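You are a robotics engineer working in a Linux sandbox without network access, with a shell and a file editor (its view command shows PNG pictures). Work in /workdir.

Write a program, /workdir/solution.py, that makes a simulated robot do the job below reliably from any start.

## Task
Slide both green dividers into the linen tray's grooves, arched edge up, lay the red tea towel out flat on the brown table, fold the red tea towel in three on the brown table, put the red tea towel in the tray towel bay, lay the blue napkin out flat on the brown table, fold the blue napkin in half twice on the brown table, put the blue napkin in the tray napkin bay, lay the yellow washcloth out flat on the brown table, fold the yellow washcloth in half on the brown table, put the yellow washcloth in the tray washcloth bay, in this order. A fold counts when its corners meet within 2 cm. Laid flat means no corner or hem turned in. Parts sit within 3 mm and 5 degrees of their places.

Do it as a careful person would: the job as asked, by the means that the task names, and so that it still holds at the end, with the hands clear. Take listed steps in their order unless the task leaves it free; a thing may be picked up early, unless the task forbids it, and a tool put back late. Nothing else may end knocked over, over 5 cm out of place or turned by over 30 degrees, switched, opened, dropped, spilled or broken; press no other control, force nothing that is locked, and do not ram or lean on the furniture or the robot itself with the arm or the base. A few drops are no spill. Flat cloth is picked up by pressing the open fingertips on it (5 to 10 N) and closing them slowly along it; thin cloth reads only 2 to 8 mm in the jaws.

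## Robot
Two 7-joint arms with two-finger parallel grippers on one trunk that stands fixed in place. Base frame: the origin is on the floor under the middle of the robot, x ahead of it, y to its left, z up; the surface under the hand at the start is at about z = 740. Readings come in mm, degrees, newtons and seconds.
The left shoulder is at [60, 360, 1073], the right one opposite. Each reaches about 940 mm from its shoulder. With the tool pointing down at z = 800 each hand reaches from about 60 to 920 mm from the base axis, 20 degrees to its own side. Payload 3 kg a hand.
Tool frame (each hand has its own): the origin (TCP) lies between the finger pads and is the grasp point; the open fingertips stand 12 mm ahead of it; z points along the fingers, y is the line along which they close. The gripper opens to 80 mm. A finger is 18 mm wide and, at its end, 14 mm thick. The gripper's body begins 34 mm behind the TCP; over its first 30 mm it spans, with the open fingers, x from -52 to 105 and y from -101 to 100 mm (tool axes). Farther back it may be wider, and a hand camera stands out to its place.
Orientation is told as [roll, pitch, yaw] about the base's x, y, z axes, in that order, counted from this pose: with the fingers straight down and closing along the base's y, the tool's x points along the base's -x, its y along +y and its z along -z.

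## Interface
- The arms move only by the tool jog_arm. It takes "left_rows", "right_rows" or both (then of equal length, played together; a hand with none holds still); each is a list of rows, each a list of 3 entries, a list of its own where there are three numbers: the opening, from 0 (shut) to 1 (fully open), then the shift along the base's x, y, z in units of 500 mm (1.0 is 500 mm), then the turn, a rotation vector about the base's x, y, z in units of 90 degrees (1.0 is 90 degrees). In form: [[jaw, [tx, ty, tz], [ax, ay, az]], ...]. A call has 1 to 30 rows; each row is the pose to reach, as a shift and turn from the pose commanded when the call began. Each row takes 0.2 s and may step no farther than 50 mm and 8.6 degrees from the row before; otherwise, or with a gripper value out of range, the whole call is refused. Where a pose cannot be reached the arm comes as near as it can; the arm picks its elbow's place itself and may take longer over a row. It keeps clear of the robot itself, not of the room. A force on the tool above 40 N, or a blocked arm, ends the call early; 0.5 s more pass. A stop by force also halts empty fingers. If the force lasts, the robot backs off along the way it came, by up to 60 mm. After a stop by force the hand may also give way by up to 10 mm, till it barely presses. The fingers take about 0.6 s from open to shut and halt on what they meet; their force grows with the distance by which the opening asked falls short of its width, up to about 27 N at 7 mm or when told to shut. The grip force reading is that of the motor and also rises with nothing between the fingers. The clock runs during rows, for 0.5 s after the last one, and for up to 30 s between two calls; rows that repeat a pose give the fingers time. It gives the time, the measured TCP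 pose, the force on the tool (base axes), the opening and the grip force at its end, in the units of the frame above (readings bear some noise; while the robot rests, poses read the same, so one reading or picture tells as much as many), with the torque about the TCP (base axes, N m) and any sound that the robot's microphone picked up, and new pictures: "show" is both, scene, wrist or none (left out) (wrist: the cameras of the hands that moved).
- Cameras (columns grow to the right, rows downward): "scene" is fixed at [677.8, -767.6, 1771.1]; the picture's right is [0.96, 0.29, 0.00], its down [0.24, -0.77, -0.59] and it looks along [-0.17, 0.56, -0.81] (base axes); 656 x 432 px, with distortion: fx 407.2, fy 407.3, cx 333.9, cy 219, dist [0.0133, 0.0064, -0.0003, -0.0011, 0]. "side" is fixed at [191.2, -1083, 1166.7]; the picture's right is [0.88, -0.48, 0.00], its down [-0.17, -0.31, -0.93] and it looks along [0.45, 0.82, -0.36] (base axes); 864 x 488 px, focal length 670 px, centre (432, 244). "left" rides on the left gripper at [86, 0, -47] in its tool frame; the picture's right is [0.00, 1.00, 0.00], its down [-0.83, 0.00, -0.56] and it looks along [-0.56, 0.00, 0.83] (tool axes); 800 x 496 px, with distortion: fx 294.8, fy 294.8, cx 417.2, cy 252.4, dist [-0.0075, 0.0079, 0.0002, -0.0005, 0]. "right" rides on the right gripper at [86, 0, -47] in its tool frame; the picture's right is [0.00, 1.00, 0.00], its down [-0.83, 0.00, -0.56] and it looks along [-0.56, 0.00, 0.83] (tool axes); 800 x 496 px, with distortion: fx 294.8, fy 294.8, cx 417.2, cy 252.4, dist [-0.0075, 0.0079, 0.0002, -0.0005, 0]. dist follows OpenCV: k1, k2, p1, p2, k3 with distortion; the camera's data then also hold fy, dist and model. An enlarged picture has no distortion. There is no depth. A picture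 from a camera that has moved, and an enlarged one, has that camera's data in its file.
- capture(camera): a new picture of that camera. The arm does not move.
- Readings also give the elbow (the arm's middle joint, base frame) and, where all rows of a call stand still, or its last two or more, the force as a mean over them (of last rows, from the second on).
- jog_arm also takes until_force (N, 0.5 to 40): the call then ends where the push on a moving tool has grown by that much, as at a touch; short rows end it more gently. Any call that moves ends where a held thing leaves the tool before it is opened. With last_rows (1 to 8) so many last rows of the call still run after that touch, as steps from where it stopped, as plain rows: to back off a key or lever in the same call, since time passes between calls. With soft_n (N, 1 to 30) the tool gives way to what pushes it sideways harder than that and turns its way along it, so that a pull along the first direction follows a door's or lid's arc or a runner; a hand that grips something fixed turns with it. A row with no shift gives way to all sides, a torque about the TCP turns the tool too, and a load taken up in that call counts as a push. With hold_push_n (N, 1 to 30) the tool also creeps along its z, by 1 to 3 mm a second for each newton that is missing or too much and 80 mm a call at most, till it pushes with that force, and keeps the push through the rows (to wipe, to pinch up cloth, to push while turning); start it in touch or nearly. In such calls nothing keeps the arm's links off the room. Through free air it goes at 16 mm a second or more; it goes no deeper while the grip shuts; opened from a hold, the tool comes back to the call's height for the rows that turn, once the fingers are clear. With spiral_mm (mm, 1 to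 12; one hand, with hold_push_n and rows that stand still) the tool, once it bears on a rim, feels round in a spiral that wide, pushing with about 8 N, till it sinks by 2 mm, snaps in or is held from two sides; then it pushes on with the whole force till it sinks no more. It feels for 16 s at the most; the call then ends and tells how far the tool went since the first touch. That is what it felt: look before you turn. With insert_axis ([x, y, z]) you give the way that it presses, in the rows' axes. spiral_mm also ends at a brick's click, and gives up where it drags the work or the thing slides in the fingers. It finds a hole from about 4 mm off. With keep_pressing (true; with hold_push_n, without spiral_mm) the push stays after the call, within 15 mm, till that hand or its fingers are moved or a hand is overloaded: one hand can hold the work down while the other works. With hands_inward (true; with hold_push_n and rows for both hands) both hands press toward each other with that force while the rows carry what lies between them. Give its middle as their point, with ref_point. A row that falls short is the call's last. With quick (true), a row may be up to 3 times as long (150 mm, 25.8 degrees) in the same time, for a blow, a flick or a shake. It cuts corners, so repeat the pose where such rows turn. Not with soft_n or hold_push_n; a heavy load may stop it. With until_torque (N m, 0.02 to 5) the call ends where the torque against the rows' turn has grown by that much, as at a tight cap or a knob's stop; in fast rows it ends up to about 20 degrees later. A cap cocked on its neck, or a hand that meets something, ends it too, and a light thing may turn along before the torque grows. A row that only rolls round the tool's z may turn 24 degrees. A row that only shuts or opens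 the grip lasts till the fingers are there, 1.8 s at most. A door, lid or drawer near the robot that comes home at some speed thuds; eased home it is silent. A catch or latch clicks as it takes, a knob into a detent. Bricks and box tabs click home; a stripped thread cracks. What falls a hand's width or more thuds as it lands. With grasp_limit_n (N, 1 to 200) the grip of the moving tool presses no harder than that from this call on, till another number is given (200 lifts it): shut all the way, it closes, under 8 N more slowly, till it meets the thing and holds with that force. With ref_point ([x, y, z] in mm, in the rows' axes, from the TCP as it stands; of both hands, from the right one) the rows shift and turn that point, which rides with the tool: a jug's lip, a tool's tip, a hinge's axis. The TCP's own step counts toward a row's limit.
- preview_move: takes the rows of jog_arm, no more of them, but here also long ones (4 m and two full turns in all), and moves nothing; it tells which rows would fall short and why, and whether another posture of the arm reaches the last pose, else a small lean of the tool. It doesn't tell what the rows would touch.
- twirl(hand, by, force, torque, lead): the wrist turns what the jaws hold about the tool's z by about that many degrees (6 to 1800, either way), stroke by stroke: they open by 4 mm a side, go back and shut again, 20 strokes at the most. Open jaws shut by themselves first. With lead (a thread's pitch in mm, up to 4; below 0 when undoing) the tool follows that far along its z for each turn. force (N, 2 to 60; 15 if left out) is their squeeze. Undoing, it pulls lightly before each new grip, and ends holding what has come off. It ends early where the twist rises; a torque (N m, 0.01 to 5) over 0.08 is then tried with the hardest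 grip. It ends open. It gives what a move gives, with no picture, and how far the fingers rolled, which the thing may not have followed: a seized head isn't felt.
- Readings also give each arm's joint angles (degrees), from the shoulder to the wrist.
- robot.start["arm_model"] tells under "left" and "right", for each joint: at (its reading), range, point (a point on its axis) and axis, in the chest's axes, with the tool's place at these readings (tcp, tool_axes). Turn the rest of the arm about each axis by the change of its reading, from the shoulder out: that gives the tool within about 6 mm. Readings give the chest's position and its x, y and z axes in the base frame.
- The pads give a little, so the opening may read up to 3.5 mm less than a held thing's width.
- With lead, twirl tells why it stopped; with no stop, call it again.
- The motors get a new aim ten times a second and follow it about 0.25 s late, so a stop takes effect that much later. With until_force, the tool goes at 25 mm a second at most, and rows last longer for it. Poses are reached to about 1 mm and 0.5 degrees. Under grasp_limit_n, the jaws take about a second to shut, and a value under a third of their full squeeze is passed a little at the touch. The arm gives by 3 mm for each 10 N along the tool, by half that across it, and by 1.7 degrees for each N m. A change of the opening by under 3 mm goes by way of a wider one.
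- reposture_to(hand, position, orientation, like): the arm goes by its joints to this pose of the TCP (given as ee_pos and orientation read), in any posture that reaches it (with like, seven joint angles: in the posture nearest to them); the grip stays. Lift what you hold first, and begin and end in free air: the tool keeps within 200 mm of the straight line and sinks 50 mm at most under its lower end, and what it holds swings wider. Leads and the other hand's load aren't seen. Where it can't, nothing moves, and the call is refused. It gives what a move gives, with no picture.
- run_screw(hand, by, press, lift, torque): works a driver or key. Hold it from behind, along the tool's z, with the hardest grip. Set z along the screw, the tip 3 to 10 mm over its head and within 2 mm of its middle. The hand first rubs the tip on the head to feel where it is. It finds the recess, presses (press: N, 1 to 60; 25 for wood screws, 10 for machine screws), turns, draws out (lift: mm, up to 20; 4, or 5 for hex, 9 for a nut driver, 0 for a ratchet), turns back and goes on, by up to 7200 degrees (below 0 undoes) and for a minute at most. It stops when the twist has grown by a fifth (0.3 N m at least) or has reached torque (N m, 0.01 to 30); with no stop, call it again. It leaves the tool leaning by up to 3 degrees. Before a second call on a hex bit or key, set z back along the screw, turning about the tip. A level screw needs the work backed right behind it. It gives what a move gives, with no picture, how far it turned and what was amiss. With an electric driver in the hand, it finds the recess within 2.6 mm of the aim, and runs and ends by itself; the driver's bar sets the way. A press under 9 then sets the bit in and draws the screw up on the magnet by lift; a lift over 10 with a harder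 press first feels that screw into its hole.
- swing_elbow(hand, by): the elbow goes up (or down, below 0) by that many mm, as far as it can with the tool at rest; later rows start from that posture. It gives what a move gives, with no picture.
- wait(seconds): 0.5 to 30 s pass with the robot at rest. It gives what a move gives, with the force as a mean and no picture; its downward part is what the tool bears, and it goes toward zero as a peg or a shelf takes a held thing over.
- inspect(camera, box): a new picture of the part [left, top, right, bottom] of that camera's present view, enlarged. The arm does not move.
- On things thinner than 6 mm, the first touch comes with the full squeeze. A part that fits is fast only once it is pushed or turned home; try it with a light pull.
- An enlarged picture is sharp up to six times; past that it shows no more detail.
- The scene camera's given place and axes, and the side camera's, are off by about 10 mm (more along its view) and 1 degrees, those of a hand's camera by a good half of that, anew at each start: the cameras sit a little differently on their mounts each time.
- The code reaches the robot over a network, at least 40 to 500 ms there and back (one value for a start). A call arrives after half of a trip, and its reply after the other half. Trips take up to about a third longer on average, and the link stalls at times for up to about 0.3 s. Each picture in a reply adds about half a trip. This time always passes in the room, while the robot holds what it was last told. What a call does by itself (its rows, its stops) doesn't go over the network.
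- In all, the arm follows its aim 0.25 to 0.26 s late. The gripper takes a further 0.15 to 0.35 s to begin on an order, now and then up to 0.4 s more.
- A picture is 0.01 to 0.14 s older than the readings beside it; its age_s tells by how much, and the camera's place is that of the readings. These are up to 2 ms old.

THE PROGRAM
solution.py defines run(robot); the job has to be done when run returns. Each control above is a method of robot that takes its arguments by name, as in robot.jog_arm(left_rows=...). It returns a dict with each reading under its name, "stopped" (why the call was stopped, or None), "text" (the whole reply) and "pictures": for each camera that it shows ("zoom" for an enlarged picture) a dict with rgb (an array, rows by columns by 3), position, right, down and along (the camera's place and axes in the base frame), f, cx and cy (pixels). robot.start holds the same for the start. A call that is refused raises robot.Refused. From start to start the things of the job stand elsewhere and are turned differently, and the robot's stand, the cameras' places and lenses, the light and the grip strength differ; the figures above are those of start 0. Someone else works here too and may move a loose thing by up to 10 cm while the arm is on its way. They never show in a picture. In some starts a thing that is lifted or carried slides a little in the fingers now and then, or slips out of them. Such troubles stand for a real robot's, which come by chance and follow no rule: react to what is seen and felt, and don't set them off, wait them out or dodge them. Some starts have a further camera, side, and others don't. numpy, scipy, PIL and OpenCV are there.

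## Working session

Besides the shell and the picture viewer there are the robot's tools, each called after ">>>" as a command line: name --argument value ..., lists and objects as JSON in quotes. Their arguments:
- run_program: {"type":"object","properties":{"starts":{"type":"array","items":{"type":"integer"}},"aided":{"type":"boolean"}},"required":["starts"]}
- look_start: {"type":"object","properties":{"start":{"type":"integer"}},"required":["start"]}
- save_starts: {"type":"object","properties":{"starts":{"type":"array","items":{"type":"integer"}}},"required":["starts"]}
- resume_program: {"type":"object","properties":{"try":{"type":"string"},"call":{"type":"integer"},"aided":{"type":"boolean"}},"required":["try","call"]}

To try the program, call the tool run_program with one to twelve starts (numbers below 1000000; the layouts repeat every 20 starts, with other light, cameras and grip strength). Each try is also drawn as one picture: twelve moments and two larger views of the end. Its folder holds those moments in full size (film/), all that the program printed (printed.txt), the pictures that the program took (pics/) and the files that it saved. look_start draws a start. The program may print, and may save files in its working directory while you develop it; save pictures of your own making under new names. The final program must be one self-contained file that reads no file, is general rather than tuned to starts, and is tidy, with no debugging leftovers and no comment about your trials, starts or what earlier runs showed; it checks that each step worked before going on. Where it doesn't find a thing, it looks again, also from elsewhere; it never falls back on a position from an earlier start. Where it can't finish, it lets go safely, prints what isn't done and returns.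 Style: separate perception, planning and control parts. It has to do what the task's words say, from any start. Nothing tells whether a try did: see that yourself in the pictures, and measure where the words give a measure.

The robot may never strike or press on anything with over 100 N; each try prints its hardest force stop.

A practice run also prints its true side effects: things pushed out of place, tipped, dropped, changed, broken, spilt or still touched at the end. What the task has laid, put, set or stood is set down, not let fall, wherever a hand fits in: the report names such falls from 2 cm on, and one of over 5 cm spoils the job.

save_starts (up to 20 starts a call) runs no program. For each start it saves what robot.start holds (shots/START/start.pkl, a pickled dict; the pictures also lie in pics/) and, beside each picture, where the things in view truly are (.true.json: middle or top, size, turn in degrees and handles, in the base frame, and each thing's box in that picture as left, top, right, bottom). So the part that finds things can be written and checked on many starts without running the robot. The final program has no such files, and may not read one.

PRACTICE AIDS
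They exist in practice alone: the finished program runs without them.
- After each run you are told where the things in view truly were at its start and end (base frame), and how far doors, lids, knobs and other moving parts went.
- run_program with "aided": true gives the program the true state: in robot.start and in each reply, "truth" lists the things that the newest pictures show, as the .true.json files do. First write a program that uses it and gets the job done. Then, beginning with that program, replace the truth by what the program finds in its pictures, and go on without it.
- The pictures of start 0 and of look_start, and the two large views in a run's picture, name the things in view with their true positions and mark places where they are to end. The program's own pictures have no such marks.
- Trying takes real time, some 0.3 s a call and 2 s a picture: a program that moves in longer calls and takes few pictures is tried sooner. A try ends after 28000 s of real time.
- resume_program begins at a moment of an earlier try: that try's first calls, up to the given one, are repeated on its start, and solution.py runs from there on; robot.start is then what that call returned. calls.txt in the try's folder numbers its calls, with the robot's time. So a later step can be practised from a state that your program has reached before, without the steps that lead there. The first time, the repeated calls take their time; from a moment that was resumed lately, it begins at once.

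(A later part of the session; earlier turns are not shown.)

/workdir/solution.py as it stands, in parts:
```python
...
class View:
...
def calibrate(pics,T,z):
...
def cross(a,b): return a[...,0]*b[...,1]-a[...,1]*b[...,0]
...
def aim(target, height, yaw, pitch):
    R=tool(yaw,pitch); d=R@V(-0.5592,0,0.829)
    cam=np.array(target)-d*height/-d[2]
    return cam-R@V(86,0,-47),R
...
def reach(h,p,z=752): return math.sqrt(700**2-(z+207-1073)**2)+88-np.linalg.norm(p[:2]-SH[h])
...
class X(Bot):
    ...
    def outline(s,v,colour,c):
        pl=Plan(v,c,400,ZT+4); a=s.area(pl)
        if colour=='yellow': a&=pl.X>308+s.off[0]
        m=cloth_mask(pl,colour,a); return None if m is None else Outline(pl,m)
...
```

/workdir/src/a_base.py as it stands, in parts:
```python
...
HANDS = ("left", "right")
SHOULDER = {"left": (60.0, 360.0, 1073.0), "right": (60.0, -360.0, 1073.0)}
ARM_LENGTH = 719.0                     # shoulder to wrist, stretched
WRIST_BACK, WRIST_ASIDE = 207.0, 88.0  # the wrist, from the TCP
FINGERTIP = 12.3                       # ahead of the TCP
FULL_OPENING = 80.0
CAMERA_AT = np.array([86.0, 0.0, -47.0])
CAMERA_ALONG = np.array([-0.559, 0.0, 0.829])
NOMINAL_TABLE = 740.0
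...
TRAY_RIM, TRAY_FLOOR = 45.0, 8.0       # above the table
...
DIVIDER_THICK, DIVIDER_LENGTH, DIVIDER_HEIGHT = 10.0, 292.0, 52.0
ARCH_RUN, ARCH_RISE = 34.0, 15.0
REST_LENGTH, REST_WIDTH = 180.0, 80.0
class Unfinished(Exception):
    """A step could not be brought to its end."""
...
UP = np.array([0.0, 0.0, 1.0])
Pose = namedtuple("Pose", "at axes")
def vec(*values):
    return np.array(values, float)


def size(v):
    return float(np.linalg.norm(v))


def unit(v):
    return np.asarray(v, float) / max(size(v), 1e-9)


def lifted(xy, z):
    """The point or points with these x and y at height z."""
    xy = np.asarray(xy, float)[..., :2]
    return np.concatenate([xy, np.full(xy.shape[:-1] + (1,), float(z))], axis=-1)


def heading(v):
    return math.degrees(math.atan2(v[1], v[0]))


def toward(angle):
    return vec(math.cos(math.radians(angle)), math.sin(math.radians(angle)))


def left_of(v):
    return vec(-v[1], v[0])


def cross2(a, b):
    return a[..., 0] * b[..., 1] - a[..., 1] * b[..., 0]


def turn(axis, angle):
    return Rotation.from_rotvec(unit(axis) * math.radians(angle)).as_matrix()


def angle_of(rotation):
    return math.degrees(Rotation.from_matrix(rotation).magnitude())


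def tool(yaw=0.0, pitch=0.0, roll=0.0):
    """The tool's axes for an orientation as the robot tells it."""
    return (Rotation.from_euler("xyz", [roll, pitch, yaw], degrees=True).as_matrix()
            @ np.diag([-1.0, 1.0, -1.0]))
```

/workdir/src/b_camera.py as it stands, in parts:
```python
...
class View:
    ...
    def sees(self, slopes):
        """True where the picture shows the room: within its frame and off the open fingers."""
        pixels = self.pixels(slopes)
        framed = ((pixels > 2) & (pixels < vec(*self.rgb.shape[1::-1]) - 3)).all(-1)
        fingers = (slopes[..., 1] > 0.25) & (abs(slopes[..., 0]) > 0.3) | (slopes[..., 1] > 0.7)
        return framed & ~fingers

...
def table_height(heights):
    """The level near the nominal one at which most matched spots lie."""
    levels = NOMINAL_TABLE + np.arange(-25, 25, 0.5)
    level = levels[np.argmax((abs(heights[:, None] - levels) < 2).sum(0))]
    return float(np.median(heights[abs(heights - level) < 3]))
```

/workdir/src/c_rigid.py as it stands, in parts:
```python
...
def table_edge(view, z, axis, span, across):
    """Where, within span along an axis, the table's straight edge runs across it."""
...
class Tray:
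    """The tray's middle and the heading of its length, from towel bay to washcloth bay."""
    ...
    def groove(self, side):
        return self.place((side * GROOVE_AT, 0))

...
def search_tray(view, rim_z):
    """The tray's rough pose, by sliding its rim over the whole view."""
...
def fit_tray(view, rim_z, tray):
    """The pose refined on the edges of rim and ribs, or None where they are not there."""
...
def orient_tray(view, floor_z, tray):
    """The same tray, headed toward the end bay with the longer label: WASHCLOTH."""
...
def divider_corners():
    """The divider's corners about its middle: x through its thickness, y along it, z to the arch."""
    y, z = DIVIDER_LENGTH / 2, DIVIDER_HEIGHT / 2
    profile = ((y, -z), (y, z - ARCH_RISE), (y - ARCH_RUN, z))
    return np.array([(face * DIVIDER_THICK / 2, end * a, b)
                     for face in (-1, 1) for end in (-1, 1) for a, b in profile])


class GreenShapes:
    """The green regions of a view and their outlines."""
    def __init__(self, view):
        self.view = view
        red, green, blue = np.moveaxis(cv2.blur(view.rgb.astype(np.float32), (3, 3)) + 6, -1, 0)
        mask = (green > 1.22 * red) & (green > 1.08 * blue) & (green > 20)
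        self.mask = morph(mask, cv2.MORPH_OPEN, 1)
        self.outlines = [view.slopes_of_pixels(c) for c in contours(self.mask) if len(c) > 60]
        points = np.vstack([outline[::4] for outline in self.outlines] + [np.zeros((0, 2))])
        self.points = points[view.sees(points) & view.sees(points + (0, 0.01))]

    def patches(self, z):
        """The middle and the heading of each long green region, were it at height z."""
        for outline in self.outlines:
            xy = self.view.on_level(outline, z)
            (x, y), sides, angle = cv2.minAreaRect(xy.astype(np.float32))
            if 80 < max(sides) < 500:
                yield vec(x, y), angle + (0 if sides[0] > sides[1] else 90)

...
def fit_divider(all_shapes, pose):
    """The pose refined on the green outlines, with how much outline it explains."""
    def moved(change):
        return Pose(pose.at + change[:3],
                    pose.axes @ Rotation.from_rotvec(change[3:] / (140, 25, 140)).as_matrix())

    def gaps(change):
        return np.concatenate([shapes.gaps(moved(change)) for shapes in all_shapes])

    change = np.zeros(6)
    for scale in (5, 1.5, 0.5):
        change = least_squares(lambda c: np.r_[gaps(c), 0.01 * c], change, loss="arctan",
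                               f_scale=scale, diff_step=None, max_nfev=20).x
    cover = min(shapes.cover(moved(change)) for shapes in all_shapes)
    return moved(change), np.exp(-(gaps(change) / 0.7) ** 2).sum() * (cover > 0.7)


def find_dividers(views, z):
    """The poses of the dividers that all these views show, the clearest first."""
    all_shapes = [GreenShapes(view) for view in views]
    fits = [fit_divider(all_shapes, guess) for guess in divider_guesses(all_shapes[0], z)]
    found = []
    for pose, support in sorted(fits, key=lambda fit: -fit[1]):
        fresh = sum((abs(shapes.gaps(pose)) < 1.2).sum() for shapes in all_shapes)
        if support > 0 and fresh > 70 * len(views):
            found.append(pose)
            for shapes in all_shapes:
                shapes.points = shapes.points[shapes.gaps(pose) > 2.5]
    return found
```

View /workdir/v/a.png

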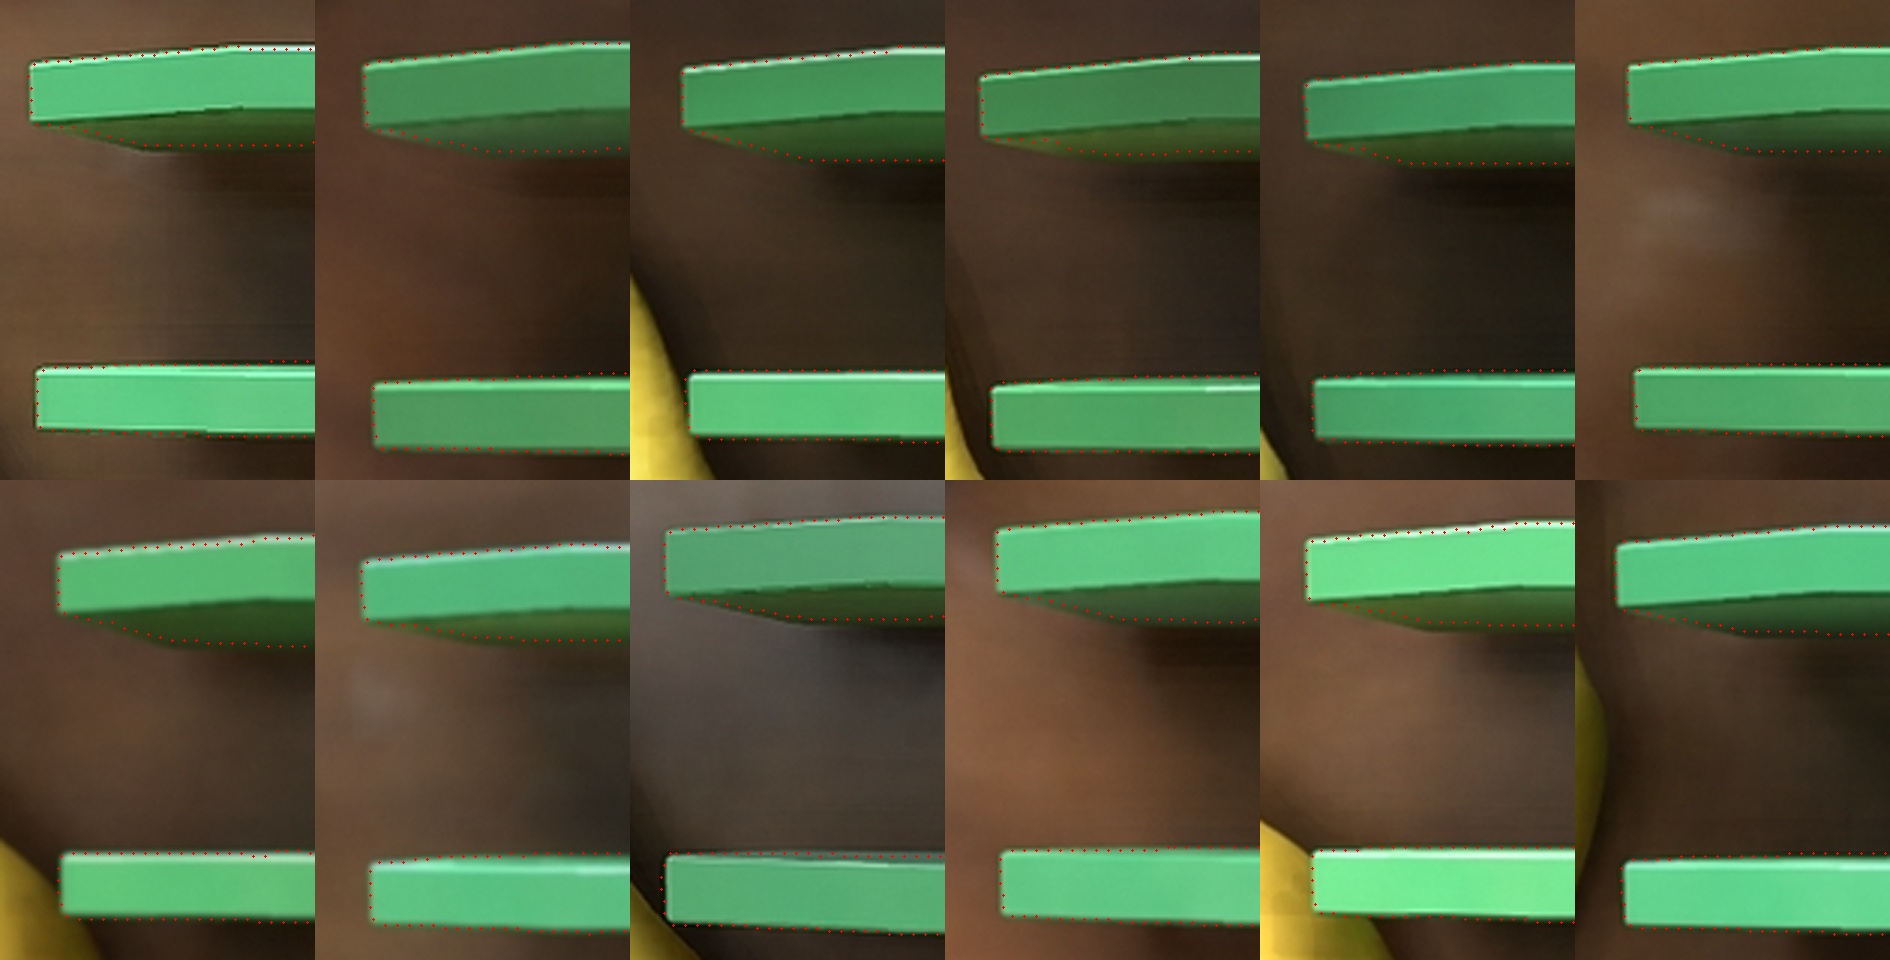

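```bash
cd /workdir/src && python3 - <<'E'
import re
s=open('c_rigid.py').read()
s=s.replace('''        points = np.vstack([outline[::4] for outline in self.outlines] + [np.zeros((0, 2))])
        self.points = points[view.sees(points) & view.sees(points + (0, 0.01))]
''','''        points = np.vstack([self.thinned(outline) for outline in self.outlines] + [np.zeros((0, 2))])
        self.points = points[view.sees(points) & view.sees(points + (0, 0.01))]

    @staticmethod
    def thinned(outline):
        """Every eighth point along a shape's length, and all of those across its short ends."""
        length = np.linalg.svd(outline - outline.mean(0), full_matrices=False)[2][0]
        tangent = np.roll(outline, -4, 0) - np.roll(outline, 4, 0)
        across = abs(cross2(tangent, length)) > 2 * abs(tangent @ length)
        return outline[across | (np.arange(len(outline)) % 8 == 0)]
''').replace("diff_step=None, ","").replace("fresh > 70 * len(views)","fresh > 50 * len(views)")
open('c_rigid.py','w').write(s)
s=open('a_base.py').read().replace("ARCH_RUN, ARCH_RISE = 34.0, 15.0","ARCH_RUN, ARCH_RISE = 36.0, 15.0")
open('a_base.py','w').write(s)
E
cat > e_plan.py <<'E'

# ======================================================================================
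# Planning: reach, viewpoints and divider grasps
# ======================================================================================

def reach_margin(hand, pose):
    """How far the arm is from being stretched with its tool at this pose."""
    span = pose.at - WRIST_BACK * pose.axes[:, 2] - SHOULDER[hand]
    along = span @ pose.axes[:, 2]
    return ARM_LENGTH - math.hypot(along, math.sqrt(span @ span - along ** 2) - WRIST_ASIDE)


def easy_yaw(hand, at):
    """The yaw at which the last joint stands in the middle of its range."""
    return heading(at[:2] - SHOULDER[hand][:2]) + (-45 if hand == "left" else 45)


def twist(hand, pose):
    """How far the tool is turned from its easy yaw; the wrist allows about 160 either way."""
    forward = -pose.axes[:2, 0] - left_of(pose.axes[:2, 1])
    return (heading(forward) - easy_yaw(hand, pose.at) + 180) % 360 - 180


def feasible(hand, pose):
    return reach_margin(hand, pose) > 6 and abs(twist(hand, pose)) < 152


def flipped(pose):
    """The same grasp with the two fingers changing places."""
    return Pose(pose.at, pose.axes * (-1, -1, 1))


def viewpoint(target, height, yaw, pitch):
    """The tool pose whose camera looks at a target from this height above it."""
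    axes = tool(yaw, pitch)
    along = axes @ CAMERA_ALONG
    return Pose(target + along * height / along[2] - axes @ CAMERA_AT, axes)


def overhead(hand, target, height, yaw, pitch=32):
    """A viewpoint within reach, with the picture's rows level with yaw or its opposite."""
    for lower in np.arange(1, 0.5, -0.05):
        for slant, angle in itertools.product((0, 8, 16), (yaw, yaw + 180)):
            pose = viewpoint(target, height * lower, angle, pitch - slant)
            if feasible(hand, pose):
                return pose
    return viewpoint(target, height, yaw, pitch)


def compose(a, b):
    return Pose(a.at + a.axes @ b.at, a.axes @ b.axes)


def inverse(pose):
    return Pose(-pose.axes.T @ pose.at, pose.axes.T)


def is_standing(divider):
    return divider.axes[2, 2] > 0.94 and abs(divider.axes[2, 0]) < 0.2


def is_seated(divider, tray, side, floor_z):
    """True if the divider stands in that groove, both ends down, arch up."""
    feet = divider.at + np.array([(0, end * DIVIDER_LENGTH / 2, -DIVIDER_HEIGHT / 2)
                                  for end in (-1, 1)]) @ divider.axes.T
    off = feet[:, :2] - tray.groove(side)
    return (is_standing(divider) and abs(off @ tray.along).max() < 5
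            and abs(feet[:, 2] - floor_z).max() < 6)


def top_grasp(divider, shifts=(0, 15, 30, 45)):
    """The right hand's grasp on a standing divider's top, as near its middle as reach allows."""
    along = divider.axes[:, 1] * np.sign(divider.axes[:2, 1] @ (vec(0, 1) + 0.01))
    across = unit(np.cross(along, UP))
    arch = np.cross(across, along)
    for shift in shifts:
        tilt, lean = min(shift / 4, 10), 3 * (shift > 40)
        axes = (turn(across, tilt) @ turn(along, -lean)
                @ np.column_stack([-along, -across, -arch]))
        grasp = Pose(divider.at - shift * along + (10 + tilt / 2) * arch, axes)
        if reach_margin("right", grasp) > 5:
            break
    return grasp


def crosswise_grasp(divider, table_z):
    """A grasp from above across the middle of a divider that lies or leans anyhow."""
    along = divider.axes[:, 1]
    across = unit(np.cross(along, UP))
    half_height = abs(divider.axes[2, ::2]) @ (DIVIDER_THICK / 2, DIVIDER_HEIGHT / 2)
    tips = max(divider.at[2] - min(half_height, 8) + 1, table_z + 1.5)
    return Pose(lifted(divider.at, tips + FINGERTIP),
                np.column_stack([along, across, np.cross(along, across)]))


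def end_grasp(divider, table_z):
    """The left hand's grasp across a flat divider from which a quarter turn stands it up."""
    arch = unit(lifted(divider.axes[:, 2], 0))
    outward = np.cross(UP, arch)
    tips = max(divider.at[2] - DIVIDER_THICK / 2, table_z) + 1
    return Pose(lifted(divider.at + 92 * outward, tips + FINGERTIP),
                np.column_stack([outward, arch, -UP]))


def held_pose(hand_pose, divider, width):
    """The divider in the tool's frame once pads that far apart have squared and centred it."""
    held = compose(inverse(hand_pose), divider)
    gripped = held.axes[:, 0 if width < 25 else 2]
    gripped = gripped * np.sign(gripped[1])
    square = turn(np.cross(gripped, (0, 1, 0)), math.degrees(math.acos(min(gripped[1], 1))))
    return Pose(square @ held.at * (1, 0, 1), square @ held.axes)


def divider_over_groove(tray, side, sense, shift, foot_z, tilt):
    """A divider above a groove, shifted along it and tilted so that its right end is lower."""
    along = lifted(tray.across * np.sign(tray.across[1]), 0)
    across = np.cross(along, UP)
    axes = turn(across, tilt) @ np.column_stack([sense * across, sense * along, UP])
    foot = lifted(tray.groove(side), foot_z) + shift * along
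    return Pose(foot + axes[:, 2] * DIVIDER_HEIGHT / 2, axes)


def divider_on_table(divider, spot, table_z):
    """Where to set down a held divider: on its foot, or flat with its arch away from the robot."""
    rise = divider.axes[2, 2]
    if abs(rise) < 0.7:
        face = UP * np.sign(divider.axes[2, 0])
        axes = np.column_stack([face, np.cross((1, 0, 0), face), (1, 0, 0)])
    else:
        along = vec(0, np.sign(divider.axes[1, 1]), 0)
        arch = UP if rise > 0 else turn((0, 1, 0), -30) @ -UP
        axes = np.column_stack([np.cross(along, arch), along, arch])
    return Pose(lifted(spot, table_z - (divider_corners() @ axes.T)[:, 2].min()), axes)

E
cat > g_arms.py <<'E'

# ======================================================================================
# Control: the arms
# ======================================================================================

Step = namedtuple("Step", "at axes opening", defaults=(None, None, None))


def between(a, b, share):
    change = Rotation.from_matrix(b.axes @ a.axes.T).as_rotvec()
    return Pose(a.at + share * (b.at - a.at),
                Rotation.from_rotvec(share * change).as_matrix() @ a.axes)


def raised(pose, by):
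    return Pose(pose.at + by * UP, pose.axes)


class Arms:
    """Moves the hands through poses in the base frame and takes their pictures."""

    def __init__(self, robot):
        self.robot, self.reading = robot, robot.start
        self.aim = {hand: self.pose(hand) for hand in HANDS}
        self.opening = {hand: FULL_OPENING for hand in HANDS}
        self.mount = {hand: np.zeros(6) for hand in HANDS}

    def pose(self, hand):
        roll, pitch, yaw = self.reading[hand + "_orientation"]
        return Pose(vec(*self.reading[hand + "_ee_pos"]), tool(yaw, pitch, roll))

    def width(self, hand):
        return self.reading[hand + "_gripper_width"]

    def force(self, hand):
        return vec(*self.reading[hand + "_contact_force"])

    @staticmethod
    def blend(hand, start, goal, share):
        """The pose part of the way, turning through the wrist's range and not past its stop."""
        spin = twist(hand, goal) - twist(hand, start)
        spin += easy_yaw(hand, goal.at) - easy_yaw(hand, start.at)
        pose = between(start, Pose(goal.at, turn(UP, -spin) @ goal.axes), share)
        return Pose(pose.at, turn(UP, share * spin) @ pose.axes)

    def rows(self, paths, step):
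        """For each hand, a pose and an opening per row; the hands pass their steps together."""
        rows = {hand: [(self.aim[hand], self.opening[hand])] for hand in paths}
        for steps in zip(*paths.values()):
            legs, count = {}, 1
            for hand, (at, axes, opening) in zip(paths, (Step(*s) for s in steps)):
                start, before = rows[hand][-1]
                goal = Pose(start.at if at is None else at, start.axes if axes is None else axes)
                swing = 20 * angle_of(self.blend(hand, start, goal, 0.05).axes @ start.axes.T)
                count = max(count, math.ceil(size(goal.at - start.at) / step), math.ceil(swing / 8.3))
                legs[hand] = (start, goal, before if opening is None else opening)
            for hand, (start, goal, opening) in legs.items():
                rows[hand] += [(self.blend(hand, start, goal, k / count), opening)
                               for k in range(1, count + 1)]
        return {hand: hand_rows[1:] for hand, hand_rows in rows.items()}

    def move(self, paths, step=48, hold=0, **options):
        """Runs each hand's list of steps; False if the robot ended the move early."""
        rows = {hand: r + r[-1:] * hold for hand, r in self.rows(paths, step).items()}
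        for first in range(0, max(map(len, rows.values())), 30):
            orders = {}
            for hand in rows:
                base, part = self.aim[hand], rows[hand][first:first + 30]
                orders[hand + "_rows"] = [
                    [opening / FULL_OPENING, ((pose.at - base.at) / 500).tolist(),
                     (Rotation.from_matrix(pose.axes @ base.axes.T).as_rotvec(True) / 90).tolist()]
                    for pose, opening in part]
                self.aim[hand], self.opening[hand] = part[-1]
            self.reading = self.robot.jog_arm(**orders, **options)
            for hand in rows:
                self.follow(hand, gave_way=bool(self.reading["stopped"] or "hold_push_n" in options
                                                or "soft_n" in options))
            if self.reading["stopped"]:
                return False
            if any(size(self.aim[h].at - r[min(first + 29, len(r) - 1)][0].at) > 20
                   for h, r in rows.items()):
                return "hold_push_n" in options
        return True

    def follow(self, hand, gave_way):
        """Draws the pose believed to be commanded toward the measured one."""
        measured = self.pose(hand)
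        astray = gave_way or size(measured.at - self.aim[hand].at) > 8
        self.aim[hand] = between(self.aim[hand], measured, 1.0 if astray else 0.6)

    def go(self, hand, pose=None, opening=None, **options):
        return self.move({hand: [Step(*(pose or (None, None)), opening)]}, **options)

    def rise(self, hands, by, **options):
        return self.move({hand: [raised(self.aim[hand], by)] for hand in hands}, **options)

    def settle(self, hand, pose, within=0.8):
        """Repeats an order till the hand stands where it is wanted."""
        for _ in range(4):
            now = self.pose(hand)
            if size(now.at - pose.at) < within and angle_of(now.axes @ pose.axes.T) < 0.4 * within:
                break
            self.go(hand, pose, hold=1)

    def push_down(self, hand, force, rows, **options):
        """Lets the hand sink till it bears on something with this force."""
        return self.go(hand, hold=rows, hold_push_n=force, insert_axis=[0, 0, -1], **options)

    def picture(self, hand, box=None):
        reply = (self.robot.inspect(camera=hand, box=box) if box
                 else self.robot.capture(camera=hand))
        return next(iter(reply["pictures"].values()))

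    def view(self, hand, zoom=None):
        """The hand camera's present view; with zoom, the half width of a box about its middle."""
        box = None
        if zoom:
            camera = self.robot.start["pictures"][hand]
            x, y, half = camera["cx"], camera["cy"], zoom * camera["f"]
            bottom = min(y + 0.62 * half, y + 0.37 * camera["f"])
            box = [int(x - half), max(int(bottom - 1.24 * half), 0), int(x + half), int(bottom)]
        return View(self.picture(hand, box), self.mount[hand])

    def view_from(self, hand, pose, zoom=None):
        self.go(hand, pose, FULL_OPENING, hold=2)
        return self.view(hand, zoom)

E
cat > h_scene.py <<'E'

# ======================================================================================
# Control: looking round
# ======================================================================================

HOME = {"left": Pose(vec(380, 430, 1080), tool()), "right": Pose(vec(380, -430, 1080), tool())}
SURVEY_AT = {"left": vec(540, 250, NOMINAL_TABLE), "right": vec(600, -400, NOMINAL_TABLE)}
SURVEY_VIEWS = ((330, -45, 30), (330, -35, 0), (330, 35, 0), (330, 45, 30), (450, 0, 25))


class Scene:
    """What has been measured of the table and the tray."""

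    def __init__(self, arms):
        self.arms = arms
        self.table_z = self.near_x = self.wall_y = self.tray = self.rest_y = None
        self.first_views = {}

    def survey(self):
        """Calibrates both hand cameras on their halves of the table, and measures the table."""
        pictures = {hand: [] for hand in HANDS}
        for shift in (0, -60):
            for height, yaw, pitch in SURVEY_VIEWS:
                self.arms.move({hand: [viewpoint(SURVEY_AT[hand] + (shift, 0, 0), height, sign * yaw, pitch)]
                                for hand, sign in zip(HANDS, (-1, 1))}, hold=2, show="wrist")
                for hand in HANDS:
                    pictures[hand].append(self.arms.reading["pictures"].get(hand)
                                          or self.arms.picture(hand))
            results = {hand: calibrate(pictures[hand], SURVEY_AT[hand]) for hand in HANDS}
            if all(mount is not None for mount, _ in results.values()):
                break
        else:
            raise Unfinished("the hand cameras found too little to calibrate on")
        for hand in HANDS:
            self.arms.mount[hand] = results[hand][0]
            self.first_views[hand] = View(pictures[hand][-1], results[hand][0])
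        view = self.first_views["left"]
        self.table_z = table_height(results["left"][1])
        self.near_x = table_edge(view, self.table_z, 0, (180, 420), (-100, 500))
        self.wall_y = table_edge(view, self.table_z, 1, (500, 780), (self.near_x + 20, self.near_x + 400))
        self.find_tray(self.first_views["right"])

    def find_tray(self, view=None):
        """Searches the right half of the table for the tray, from several places if need be."""
        rim_z = self.table_z + TRAY_RIM
        for shift in ((0, 0), (0, -120), (-100, 0), (0, 140)):
            if view is None:
                pose = overhead("right", SURVEY_AT["right"] + (*shift, 0), 450, 0, 25)
                view = self.arms.view_from("right", pose)
            tray = fit_tray(view, rim_z, search_tray(view, rim_z))
            if tray and self.tray:
                self.tray = Tray(tray.middle, tray.angle + 180 * (tray.along @ self.tray.along < 0))
            elif tray:
                self.tray = orient_tray(view, self.table_z + TRAY_FLOOR, tray)
            if tray:
                return
            view = None
        raise Unfinished("the tray was not found")

    def view_tray(self, spot_of, height, zoom):
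        """A view from above a spot of the tray, on which the tray's pose is measured anew."""
        rim_z = self.table_z + TRAY_RIM
        for _ in range(3):
            facing = 180 + (self.tray.angle + 90) % 180 - 90
            pose = overhead("right", lifted(spot_of(self.tray), rim_z), height, facing)
            view = self.arms.view_from("right", pose, zoom)
            tray = fit_tray(view, rim_z, self.tray)
            if tray:
                self.tray = tray
                return view
            self.find_tray()
        raise Unfinished("the tray could not be measured")

E
cat > i_dividers.py <<'E'

# ======================================================================================
# Control: the dividers
# ======================================================================================

class DividerFitter:
    """Takes the dividers from wherever they are and slides them into the grooves."""

    HEIGHT, ZOOM = 260, 0.72

    def __init__(self, arms, scene):
        self.arms, self.scene = arms, scene
        self.floor_z = scene.table_z + TRAY_FLOOR
        self.rim_z = scene.table_z + TRAY_RIM
        self.carry_z = self.rim_z + 35
        self.clear_spot = vec(scene.near_x + 160, -20)
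        self.hints = list(GreenShapes(scene.first_views["right"]).patches(self.rim_z))

    def fit_both(self):
        for side in (1, -1):
            for _ in range(9):
                self.scene.view_tray(lambda tray: tray.groove(side), self.HEIGHT, self.ZOOM)
                held = self.take(self.find_loose())
                if held and self.insert(held, side) and self.check_seated(side):
                    break
            else:
                raise Unfinished("a divider would not go into its groove")

    # Looking.

    def measure(self, spot, angle, view=None):
        """The dividers near a spot, from a view straight down and one from the side."""
        target, yaw = lifted(spot, self.rim_z), 90 + angle % 180
        view = view or self.arms.view_from("right", overhead("right", target, self.HEIGHT, yaw), self.ZOOM)
        slanted = [viewpoint(target, self.HEIGHT, yaw + flip, 55) for flip in (0, 180)]
        slanted = [pose for pose in slanted if feasible("right", pose)]
        slanted = slanted or [overhead("right", target, self.HEIGHT, yaw, 12)]
        return find_dividers([view, self.arms.view_from("right", slanted[0], self.ZOOM)], self.rim_z - 10)

    def is_loose(self, divider):
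        return not any(is_seated(divider, self.scene.tray, side, self.floor_z) for side in self.filled)

    def loose_patches(self, view):
        tray = self.scene.tray
        return [(spot, angle) for spot, angle in GreenShapes(view).patches(self.rim_z)
                if size(spot - view.at[:2]) < 420
                and not any(size(spot - tray.groove(side)) < 20
                            and abs(toward(angle) @ tray.along) < 0.06 for side in self.filled)]

    def find_loose(self):
        """The pose of a divider that is in no groove yet; a standing one if there is one."""
        places = [spot for spot, _ in self.hints[:1]]
        places += [self.clear_spot + (220, -120), self.scene.tray.middle, self.clear_spot]
        for place in places:
            view = self.arms.view_from("right", overhead("right", lifted(place, self.rim_z), 330, 180))
            for spot, angle in sorted(self.loose_patches(view), key=lambda patch: patch[0][0]):
                found = [divider for divider in self.measure(spot, angle) if self.is_loose(divider)]
                if found:
                    found.sort(key=lambda d: (not is_standing(d), size(d.at[:2] - spot)))
                    self.hints = [(d.at[:2], heading(d.axes[:, 1])) for d in found]
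                    if self.scene.rest_y is None:
                        self.scene.rest_y = rest_border(found)
                    return found[0]
        raise Unfinished("a divider was not found")

    def check_seated(self, side):
        view = self.scene.view_tray(lambda tray: tray.groove(side), self.HEIGHT, self.ZOOM)
        tray = self.scene.tray
        found = self.measure(tray.groove(side), tray.angle + 90, view)
        if any(is_seated(divider, tray, side, self.floor_z) for divider in found):
            self.filled.append(side)
            self.hints = self.hints[1:]
            return True
        self.hints.insert(0, (tray.groove(side), tray.angle + 90))
        return False

    # Handling.

    def grip(self, hand, grasp, divider, opening):
        """Closes a hand on the divider; gives the divider's pose in the tool's frame, or None."""
        arms = self.arms
        arms.move({hand: [raised(grasp, 110), Step(*raised(grasp, 45), opening)]}, hold=1)
        arms.settle(hand, raised(grasp, 45), within=1.5)
        if arms.go(hand, grasp, step=6, hold=1, until_force=8) or size(arms.pose(hand).at - grasp.at) < 5:
            arms.go(hand, opening=0, hold=2)
            if arms.width(hand) > 6:
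                return held_pose(arms.pose(hand), divider, arms.width(hand))
        self.let_go(hand, opening)
        return None

    def let_go(self, hand, opening):
        self.arms.go(hand, opening=opening, hold=1)
        self.arms.rise([hand], 90)

    def lift(self, hand, divider):
        """Raises the held divider clear of rest and tray; False if it slipped out."""
        foot_z = (divider.at + divider_corners() @ divider.axes.T)[:, 2].min()
        self.arms.rise([hand], max(self.carry_z - foot_z, 20), step=20, hold=1)
        return self.still_held(hand)

    def still_held(self, hand):
        if self.arms.width(hand) > 6:
            return True
        self.hints.insert(0, (self.arms.pose(hand).at[:2], 90))
        self.arms.rise([hand], 60)
        return False

    def take(self, divider):
        """Gets a divider upright into the right hand, or at least one step nearer to that."""
        table_z = self.scene.table_z
        if is_standing(divider):
            held = self.grip("right", top_grasp(divider), divider, 30)
            return held if held and self.lift("right", divider) else None
        if abs(divider.axes[2, 0]) > 0.99 and size(divider.at[:2] - self.clear_spot) < 40:
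            grasp = end_grasp(divider, table_z)
            if feasible("left", grasp) and grasp.axes[0, 1] > 0.7:
                return self.hand_over(divider, grasp)
        grasp = crosswise_grasp(divider, table_z)
        goal = divider_on_table(divider, self.clear_spot, table_z)
        grasp = min((grasp, flipped(grasp)), key=lambda pose: max(
            abs(twist("right", pose)), abs(twist("right", compose(goal, compose(inverse(divider), pose))))))
        held = self.grip("right", grasp, divider, 76)
        if held and self.lift("right", divider):
            self.set_down(held)
        return None

    def set_down(self, held):
        """Puts the right hand's divider on the bare table, to be measured and taken anew."""
        arms = self.arms
        goal = divider_on_table(compose(arms.pose("right"), held), self.clear_spot, self.scene.table_z)
        pose = compose(goal, inverse(held))
        arms.move({"right": [raised(pose, 90), raised(pose, 20)]})
        if self.still_held("right"):
            arms.push_down("right", 5, 8)
            self.let_go("right", min(arms.width("right") + 30, FULL_OPENING))
            self.hints.insert(0, (self.clear_spot, 90))

    def hand_over(self, divider, grasp):
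        """The left hand stands a flat divider up in the air, and the right takes it from above."""
        arms = self.arms
        arms.go("right", Pose(lifted(self.clear_spot + (60, -300), self.rim_z + 250), tool(90)))
        held, taken = self.grip("left", grasp, divider, 76), None
        if held and self.lift("left", divider):
            offer = Pose(lifted(self.clear_spot + (110, 92), self.scene.table_z + 150), tool(-90, 0, 90))
            arms.move({"left": [Step(offer.at + (-60, 0, 20)), offer]}, hold=1)
            if self.still_held("left"):
                upright = compose(arms.pose("left"), held)
                take = top_grasp(upright, shifts=(40,))
                taken = self.grip("right", take, upright, 40)
                if not taken:
                    arms.go("right", HOME["right"])
                    arms.move({"left": [Step(offer.at + (-60, 0, 20), grasp.axes), raised(grasp, 15)]})
                    arms.push_down("left", 5, 8)
                arms.go("left", opening=FULL_OPENING, hold=1)
                arms.go("left", Pose(arms.aim["left"].at - 70 * arms.aim["left"].axes[:, 2], None))
        arms.move({"left": [raised(arms.aim["left"], 80), HOME["left"]]})
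        return taken

    def insert(self, held, side):
        """Sets the divider's right end into its groove, levels it and lets it slide home."""
        arms, tray = self.arms, self.scene.tray
        sense = np.sign(compose(arms.pose("right"), held).axes[1, 1])

        def hand_at(shift, foot, tilt):
            return compose(divider_over_groove(tray, side, sense, shift, self.rim_z + foot, tilt),
                           inverse(held))

        arms.move({"right": [hand_at(2, self.carry_z - self.rim_z, 0), hand_at(2, 14, 3)]}, hold=1)
        if not self.still_held("right"):
            return False
        arms.settle("right", hand_at(2, 14, 3))
        arms.move({"right": [hand_at(2, 2, 3), hand_at(-1, 2, 3), hand_at(-1, -2, 1.5), hand_at(-0.5, -6, 0)]},
                  step=3, soft_n=4)
        arms.push_down("right", 9, 12, soft_n=3)
        if not self.still_held("right"):
            return False
        if arms.pose("right").at[2] - hand_at(0, self.floor_z - self.rim_z, 0).at[2] < 12:
            self.let_go("right", 30)
            return True
        arms.rise(["right"], 70, step=15)
        self.set_down(held)
        return False

E
sed -i 's/        self.clear_spot = vec(scene.near_x + 160, -20)/        self.clear_spot = vec(scene.near_x + 160, -20)\n        self.filled = []/' i_dividers.py
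cat >> e_plan.py <<'E'

def rest_border(dividers):
    """The largest y that the rest under these standing dividers can reach."""
    return max(d.at[1] + abs(d.axes[1, :2]) @ (REST_WIDTH / 2 - 24, REST_LENGTH / 2)
               for d in dividers)

E
cat > z_job.py <<'E'

def run(robot):
    arms = Arms(robot)
    scene = Scene(arms)
    scene.survey()
    arms.go("left", HOME["left"])
    DividerFitter(arms, scene).fit_both()
E
cd .. && python3 - <<'E'
import pickle
K={}
for s in range(20):
    st=pickle.load(open(f'shots/{s}/start.pkl','rb')); K[round(st['right_ee_pos'][0]),round(st['right_ee_pos'][1])]=s
print(K)
open('dev/keys.py','w').write(f'KEYS={ {v:k for k,v in K.items()} }\n')
E
cat > dev/debug.py <<'E'
# ---- dev harness
import pickle, sys, traceback, os
np.set_printoptions(precision=1,suppress=True,linewidth=200)
_LOG=[]
def log(*a):
    if not _LOG: _LOG.append(open('log.txt','w'))
    print(*a,file=_LOG[0],flush=True)
class Spy:
    def __init__(s,r): s.r=r; s.start=r.start; s.Refused=r.Refused; s.n=0; s.T={}
    def __getattr__(s,name):
        def f(**kw):
            r=getattr(s.r,name)(**kw); s.n+=1
            for t in r.get('truth') or []: s.T[t['name']]=t
            who=[]; fr=sys._getframe(1)
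            while fr and len(who)<2:
                c=fr.f_code.co_name
                if c not in ('move','go','rise','view','picture','view_from','f','<listcomp>','<dictcomp>') and not c.startswith('_'): who.append(c)
                fr=fr.f_back
            if 'left_ee_pos' in r:
                hs=[h for h in HANDS if h+'_rows' in kw] or HANDS
                log(f"[{s.n}] {'<'.join(who)} t={r['t']:.1f}",*[k[:4] for k in kw if 'rows' not in k],('STOP '+r['stopped'][8:75]) if r['stopped'] else '',*[f"{h[0]}:{r[h+'_ee_pos']}{r[h+'_orientation']} F{np.array(r[h+'_contact_force'])} w{r[h+'_gripper_width']}".replace(', ',',') for h in hs],*[(k+str(r[k]))[:150] for k in r if 'reach' in k or 'sound' in k or 'short' in k])
            else: log(f"[{s.n}] {name} {'<'.join(who)}")
            return r
        return f
def which(robot):
    return min(KEYS,key=lambda k:size(vec(*KEYS[k])-robot.start['right_ee_pos'][:2]))
def wrap(owner,name,after):
    g=owner[name] if isinstance(owner,dict) else getattr(owner,name)
    def _w(*a,**k):
        r=g(*a,**k); after(r,*a,**k); return r
    if isinstance(owner,dict): owner[name]=_w
    else: setattr(owner,name,_w)
SPY=[]
def dump(name,x): pickle.dump(x,open(f'{name}{SPY[0].n:03d}.pkl','wb'))
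def _fd(r,views,z):
    for p in r: log('    DIV',p.at,'yaw %.1f'%((heading(p.axes[:,1]))%180-90),'arch',p.axes[:,2]*57.3)
    dump('div',[v.__dict__ for v in views])
wrap(globals(),'find_dividers',_fd)
wrap(globals(),'fit_tray',lambda r,*a: log('    TRAY',r and (r.middle,round(r.angle,2))))
_run=run
def run(robot):
    s=Spy(robot); SPY.append(s)
    try: EXP(s,which(robot)) if 'EXP' in globals() else _run(s)
    except Exception: log(traceback.format_exc()); print(traceback.format_exc()[-300:])
E
cat > dev/x1.py <<'E'
def EXP(robot,key):
    drop={1:(0,0.0),3:(1,0.0),11:(0,0.5),12:(1,0.5),14:(0,0.9),15:(1,0.85),17:(1,0.3)}.get(key); n=[0]
    ins=DividerFitter.insert
    def insert(s,held,side):
        if drop and n[0]==drop[0]:
            a=s.arms; p=a.aim['right']; g=lifted(s.scene.tray.groove(side),p.at[2])
            a.go('right',Pose(p.at+drop[1]*(g-p.at),p.axes)); log('DROP'); a.go('right',opening=25); a.go('right',opening=0,hold=2)
            n[0]+=1; return s.still_held('right')
        n[0]+=1; return ins(s,held,side)
    DividerFitter.insert=insert
    _run(robot)
E
cat > dev/build.sh <<'E'
#!/bin/bash
# build.sh [experiment file]: dev build with logging
cd /workdir; cat src/*.py dev/keys.py dev/debug.py $@ > solution.py; python3 -m py_compile solution.py && python3 -m pyflakes solution.py 2>/dev/null | head -20
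E
chmod +x dev/build.sh; dev/build.sh dev/x1.py; python3 - <<'E'
exec(open('/workdir/solution.py').read())
print(tool(-90,0,90).round(2)); print(tool(90).round(2))
d=Pose(vec(838,-132,771),turn(UP,7)); g=top_grasp(d); print(g,reach_margin('right',g),twist('right',g)); h=held_pose(g,d,10); print(h)
for p in (overhead('right',vec(838,-132,785),260,187),viewpoint(vec(838,-132,785),260,187,55),viewpoint(vec(527,-480,785),260,180,55),viewpoint(vec(723,-480,785),260,180,55),overhead('right',vec(838,-132,785),330,180)): print(p.at,reach_margin('right',p),twist('right',p),p.at+p.axes@CAMERA_AT)
E
```

```text
{(525, -180): 0, (478, -216): 1, (470, -249): 2, (536, -213): 3, (522, -206): 4, (550, -297): 5, (629, -230): 6, (615, -296): 7, (564, -305): 8, (498, -179): 9, (511, -266): 10, (559, -203): 11, (603, -265): 12, (614, -231): 13, (658, -238): 14, (625, -206): 15, (514, -193): 16, (597, -324): 17, (495, -273): 18, (501, -213): 19}
[[-0.  0.  1.]
 [ 1.  0.  0.]
 [ 0.  1. -0.]]
[[-0. -1.  0.]
 [-1.  0.  0.]
 [ 0.  0. -1.]]
Pose(at=array([ 843.5, -176.7,  786. ]), axes=array([[ 0.1, -1. ,  0. ],
       [-1. , -0.1,  0.2],
       [-0.2, -0.1, -1. ]])) 10.464099021795278 38.56722295392544
Pose(at=array([-41.7,   0. ,  22.6]), axes=array([[ 0. , -1. , -0.2],
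       [-1. ,  0. , -0. ],
       [ 0. ,  0.2, -1. ]]))
[ 799.3 -136.8  959.6] 129.48839417739464 125.19723026382343 [ 847.  -130.9 1045. ]
[ 728.2 -145.5  947.6] 230.37915655425883 124.20059564399929 [ 738.9 -144.2 1045. ]
[ 416.3 -480.   947.6] 547.5672381581542 153.61197186822432 [ 427.2 -480.  1045. ]
[ 612.3 -480.   947.6] 364.7369212629338 147.25774336874736 [ 623.2 -480.  1045. ]
[ 801.5 -132.  1029.6] 117.01671458137957 117.90708966765311 [ 849.5 -132.  1115. ]
```

```bash
cd /workdir && python3 - <<'E'
s=open('src/g_arms.py').read()
a=s.index('            self.reading = self.robot.jog_arm'); b=s.index('    def go(self')
s=s[:a]+'''            self.reading = self.robot.jog_arm(**orders, **options)
            yielding = "hold_push_n" in options or "soft_n" in options
            astray = any(size(self.pose(hand).at - self.aim[hand].at) > 9 for hand in rows)
            failed = bool(self.reading["stopped"]) or astray and not yielding
            if failed:
                break
        for hand in rows:
            # Rows count from the commanded pose, which the robot does not tell: estimate it.
            self.aim[hand] = between(self.aim[hand], self.pose(hand), 1 if failed or yielding else 0.6)
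        return not failed

'''+s[b:]
open('src/g_arms.py','w').write(s)
s=open('src/e_plan.py').read().replace("abs(twist(hand, pose)) < 152","abs(twist(hand, pose)) < 157")
open('src/e_plan.py','w').write(s)
s=open('src/i_dividers.py').read()
a=s.index('        slanted = [viewpoint'); b=s.index('    def is_loose')
s=s[:a]+'''        slanted = [viewpoint(target, self.HEIGHT, yaw + flip, pitch) for flip in (0, 180) for pitch in (10, 54)]
        slanted = min(slanted, key=lambda pose: (not feasible("right", pose), reach_margin("right", pose) < 40))
        return find_dividers([view, self.arms.view_from("right", slanted, self.ZOOM)], self.rim_z - 10)

'''+s[b:]
open('src/i_dividers.py','w').write(s)
E
dev/build.sh dev/x1.py
```

```text
(no output)
```

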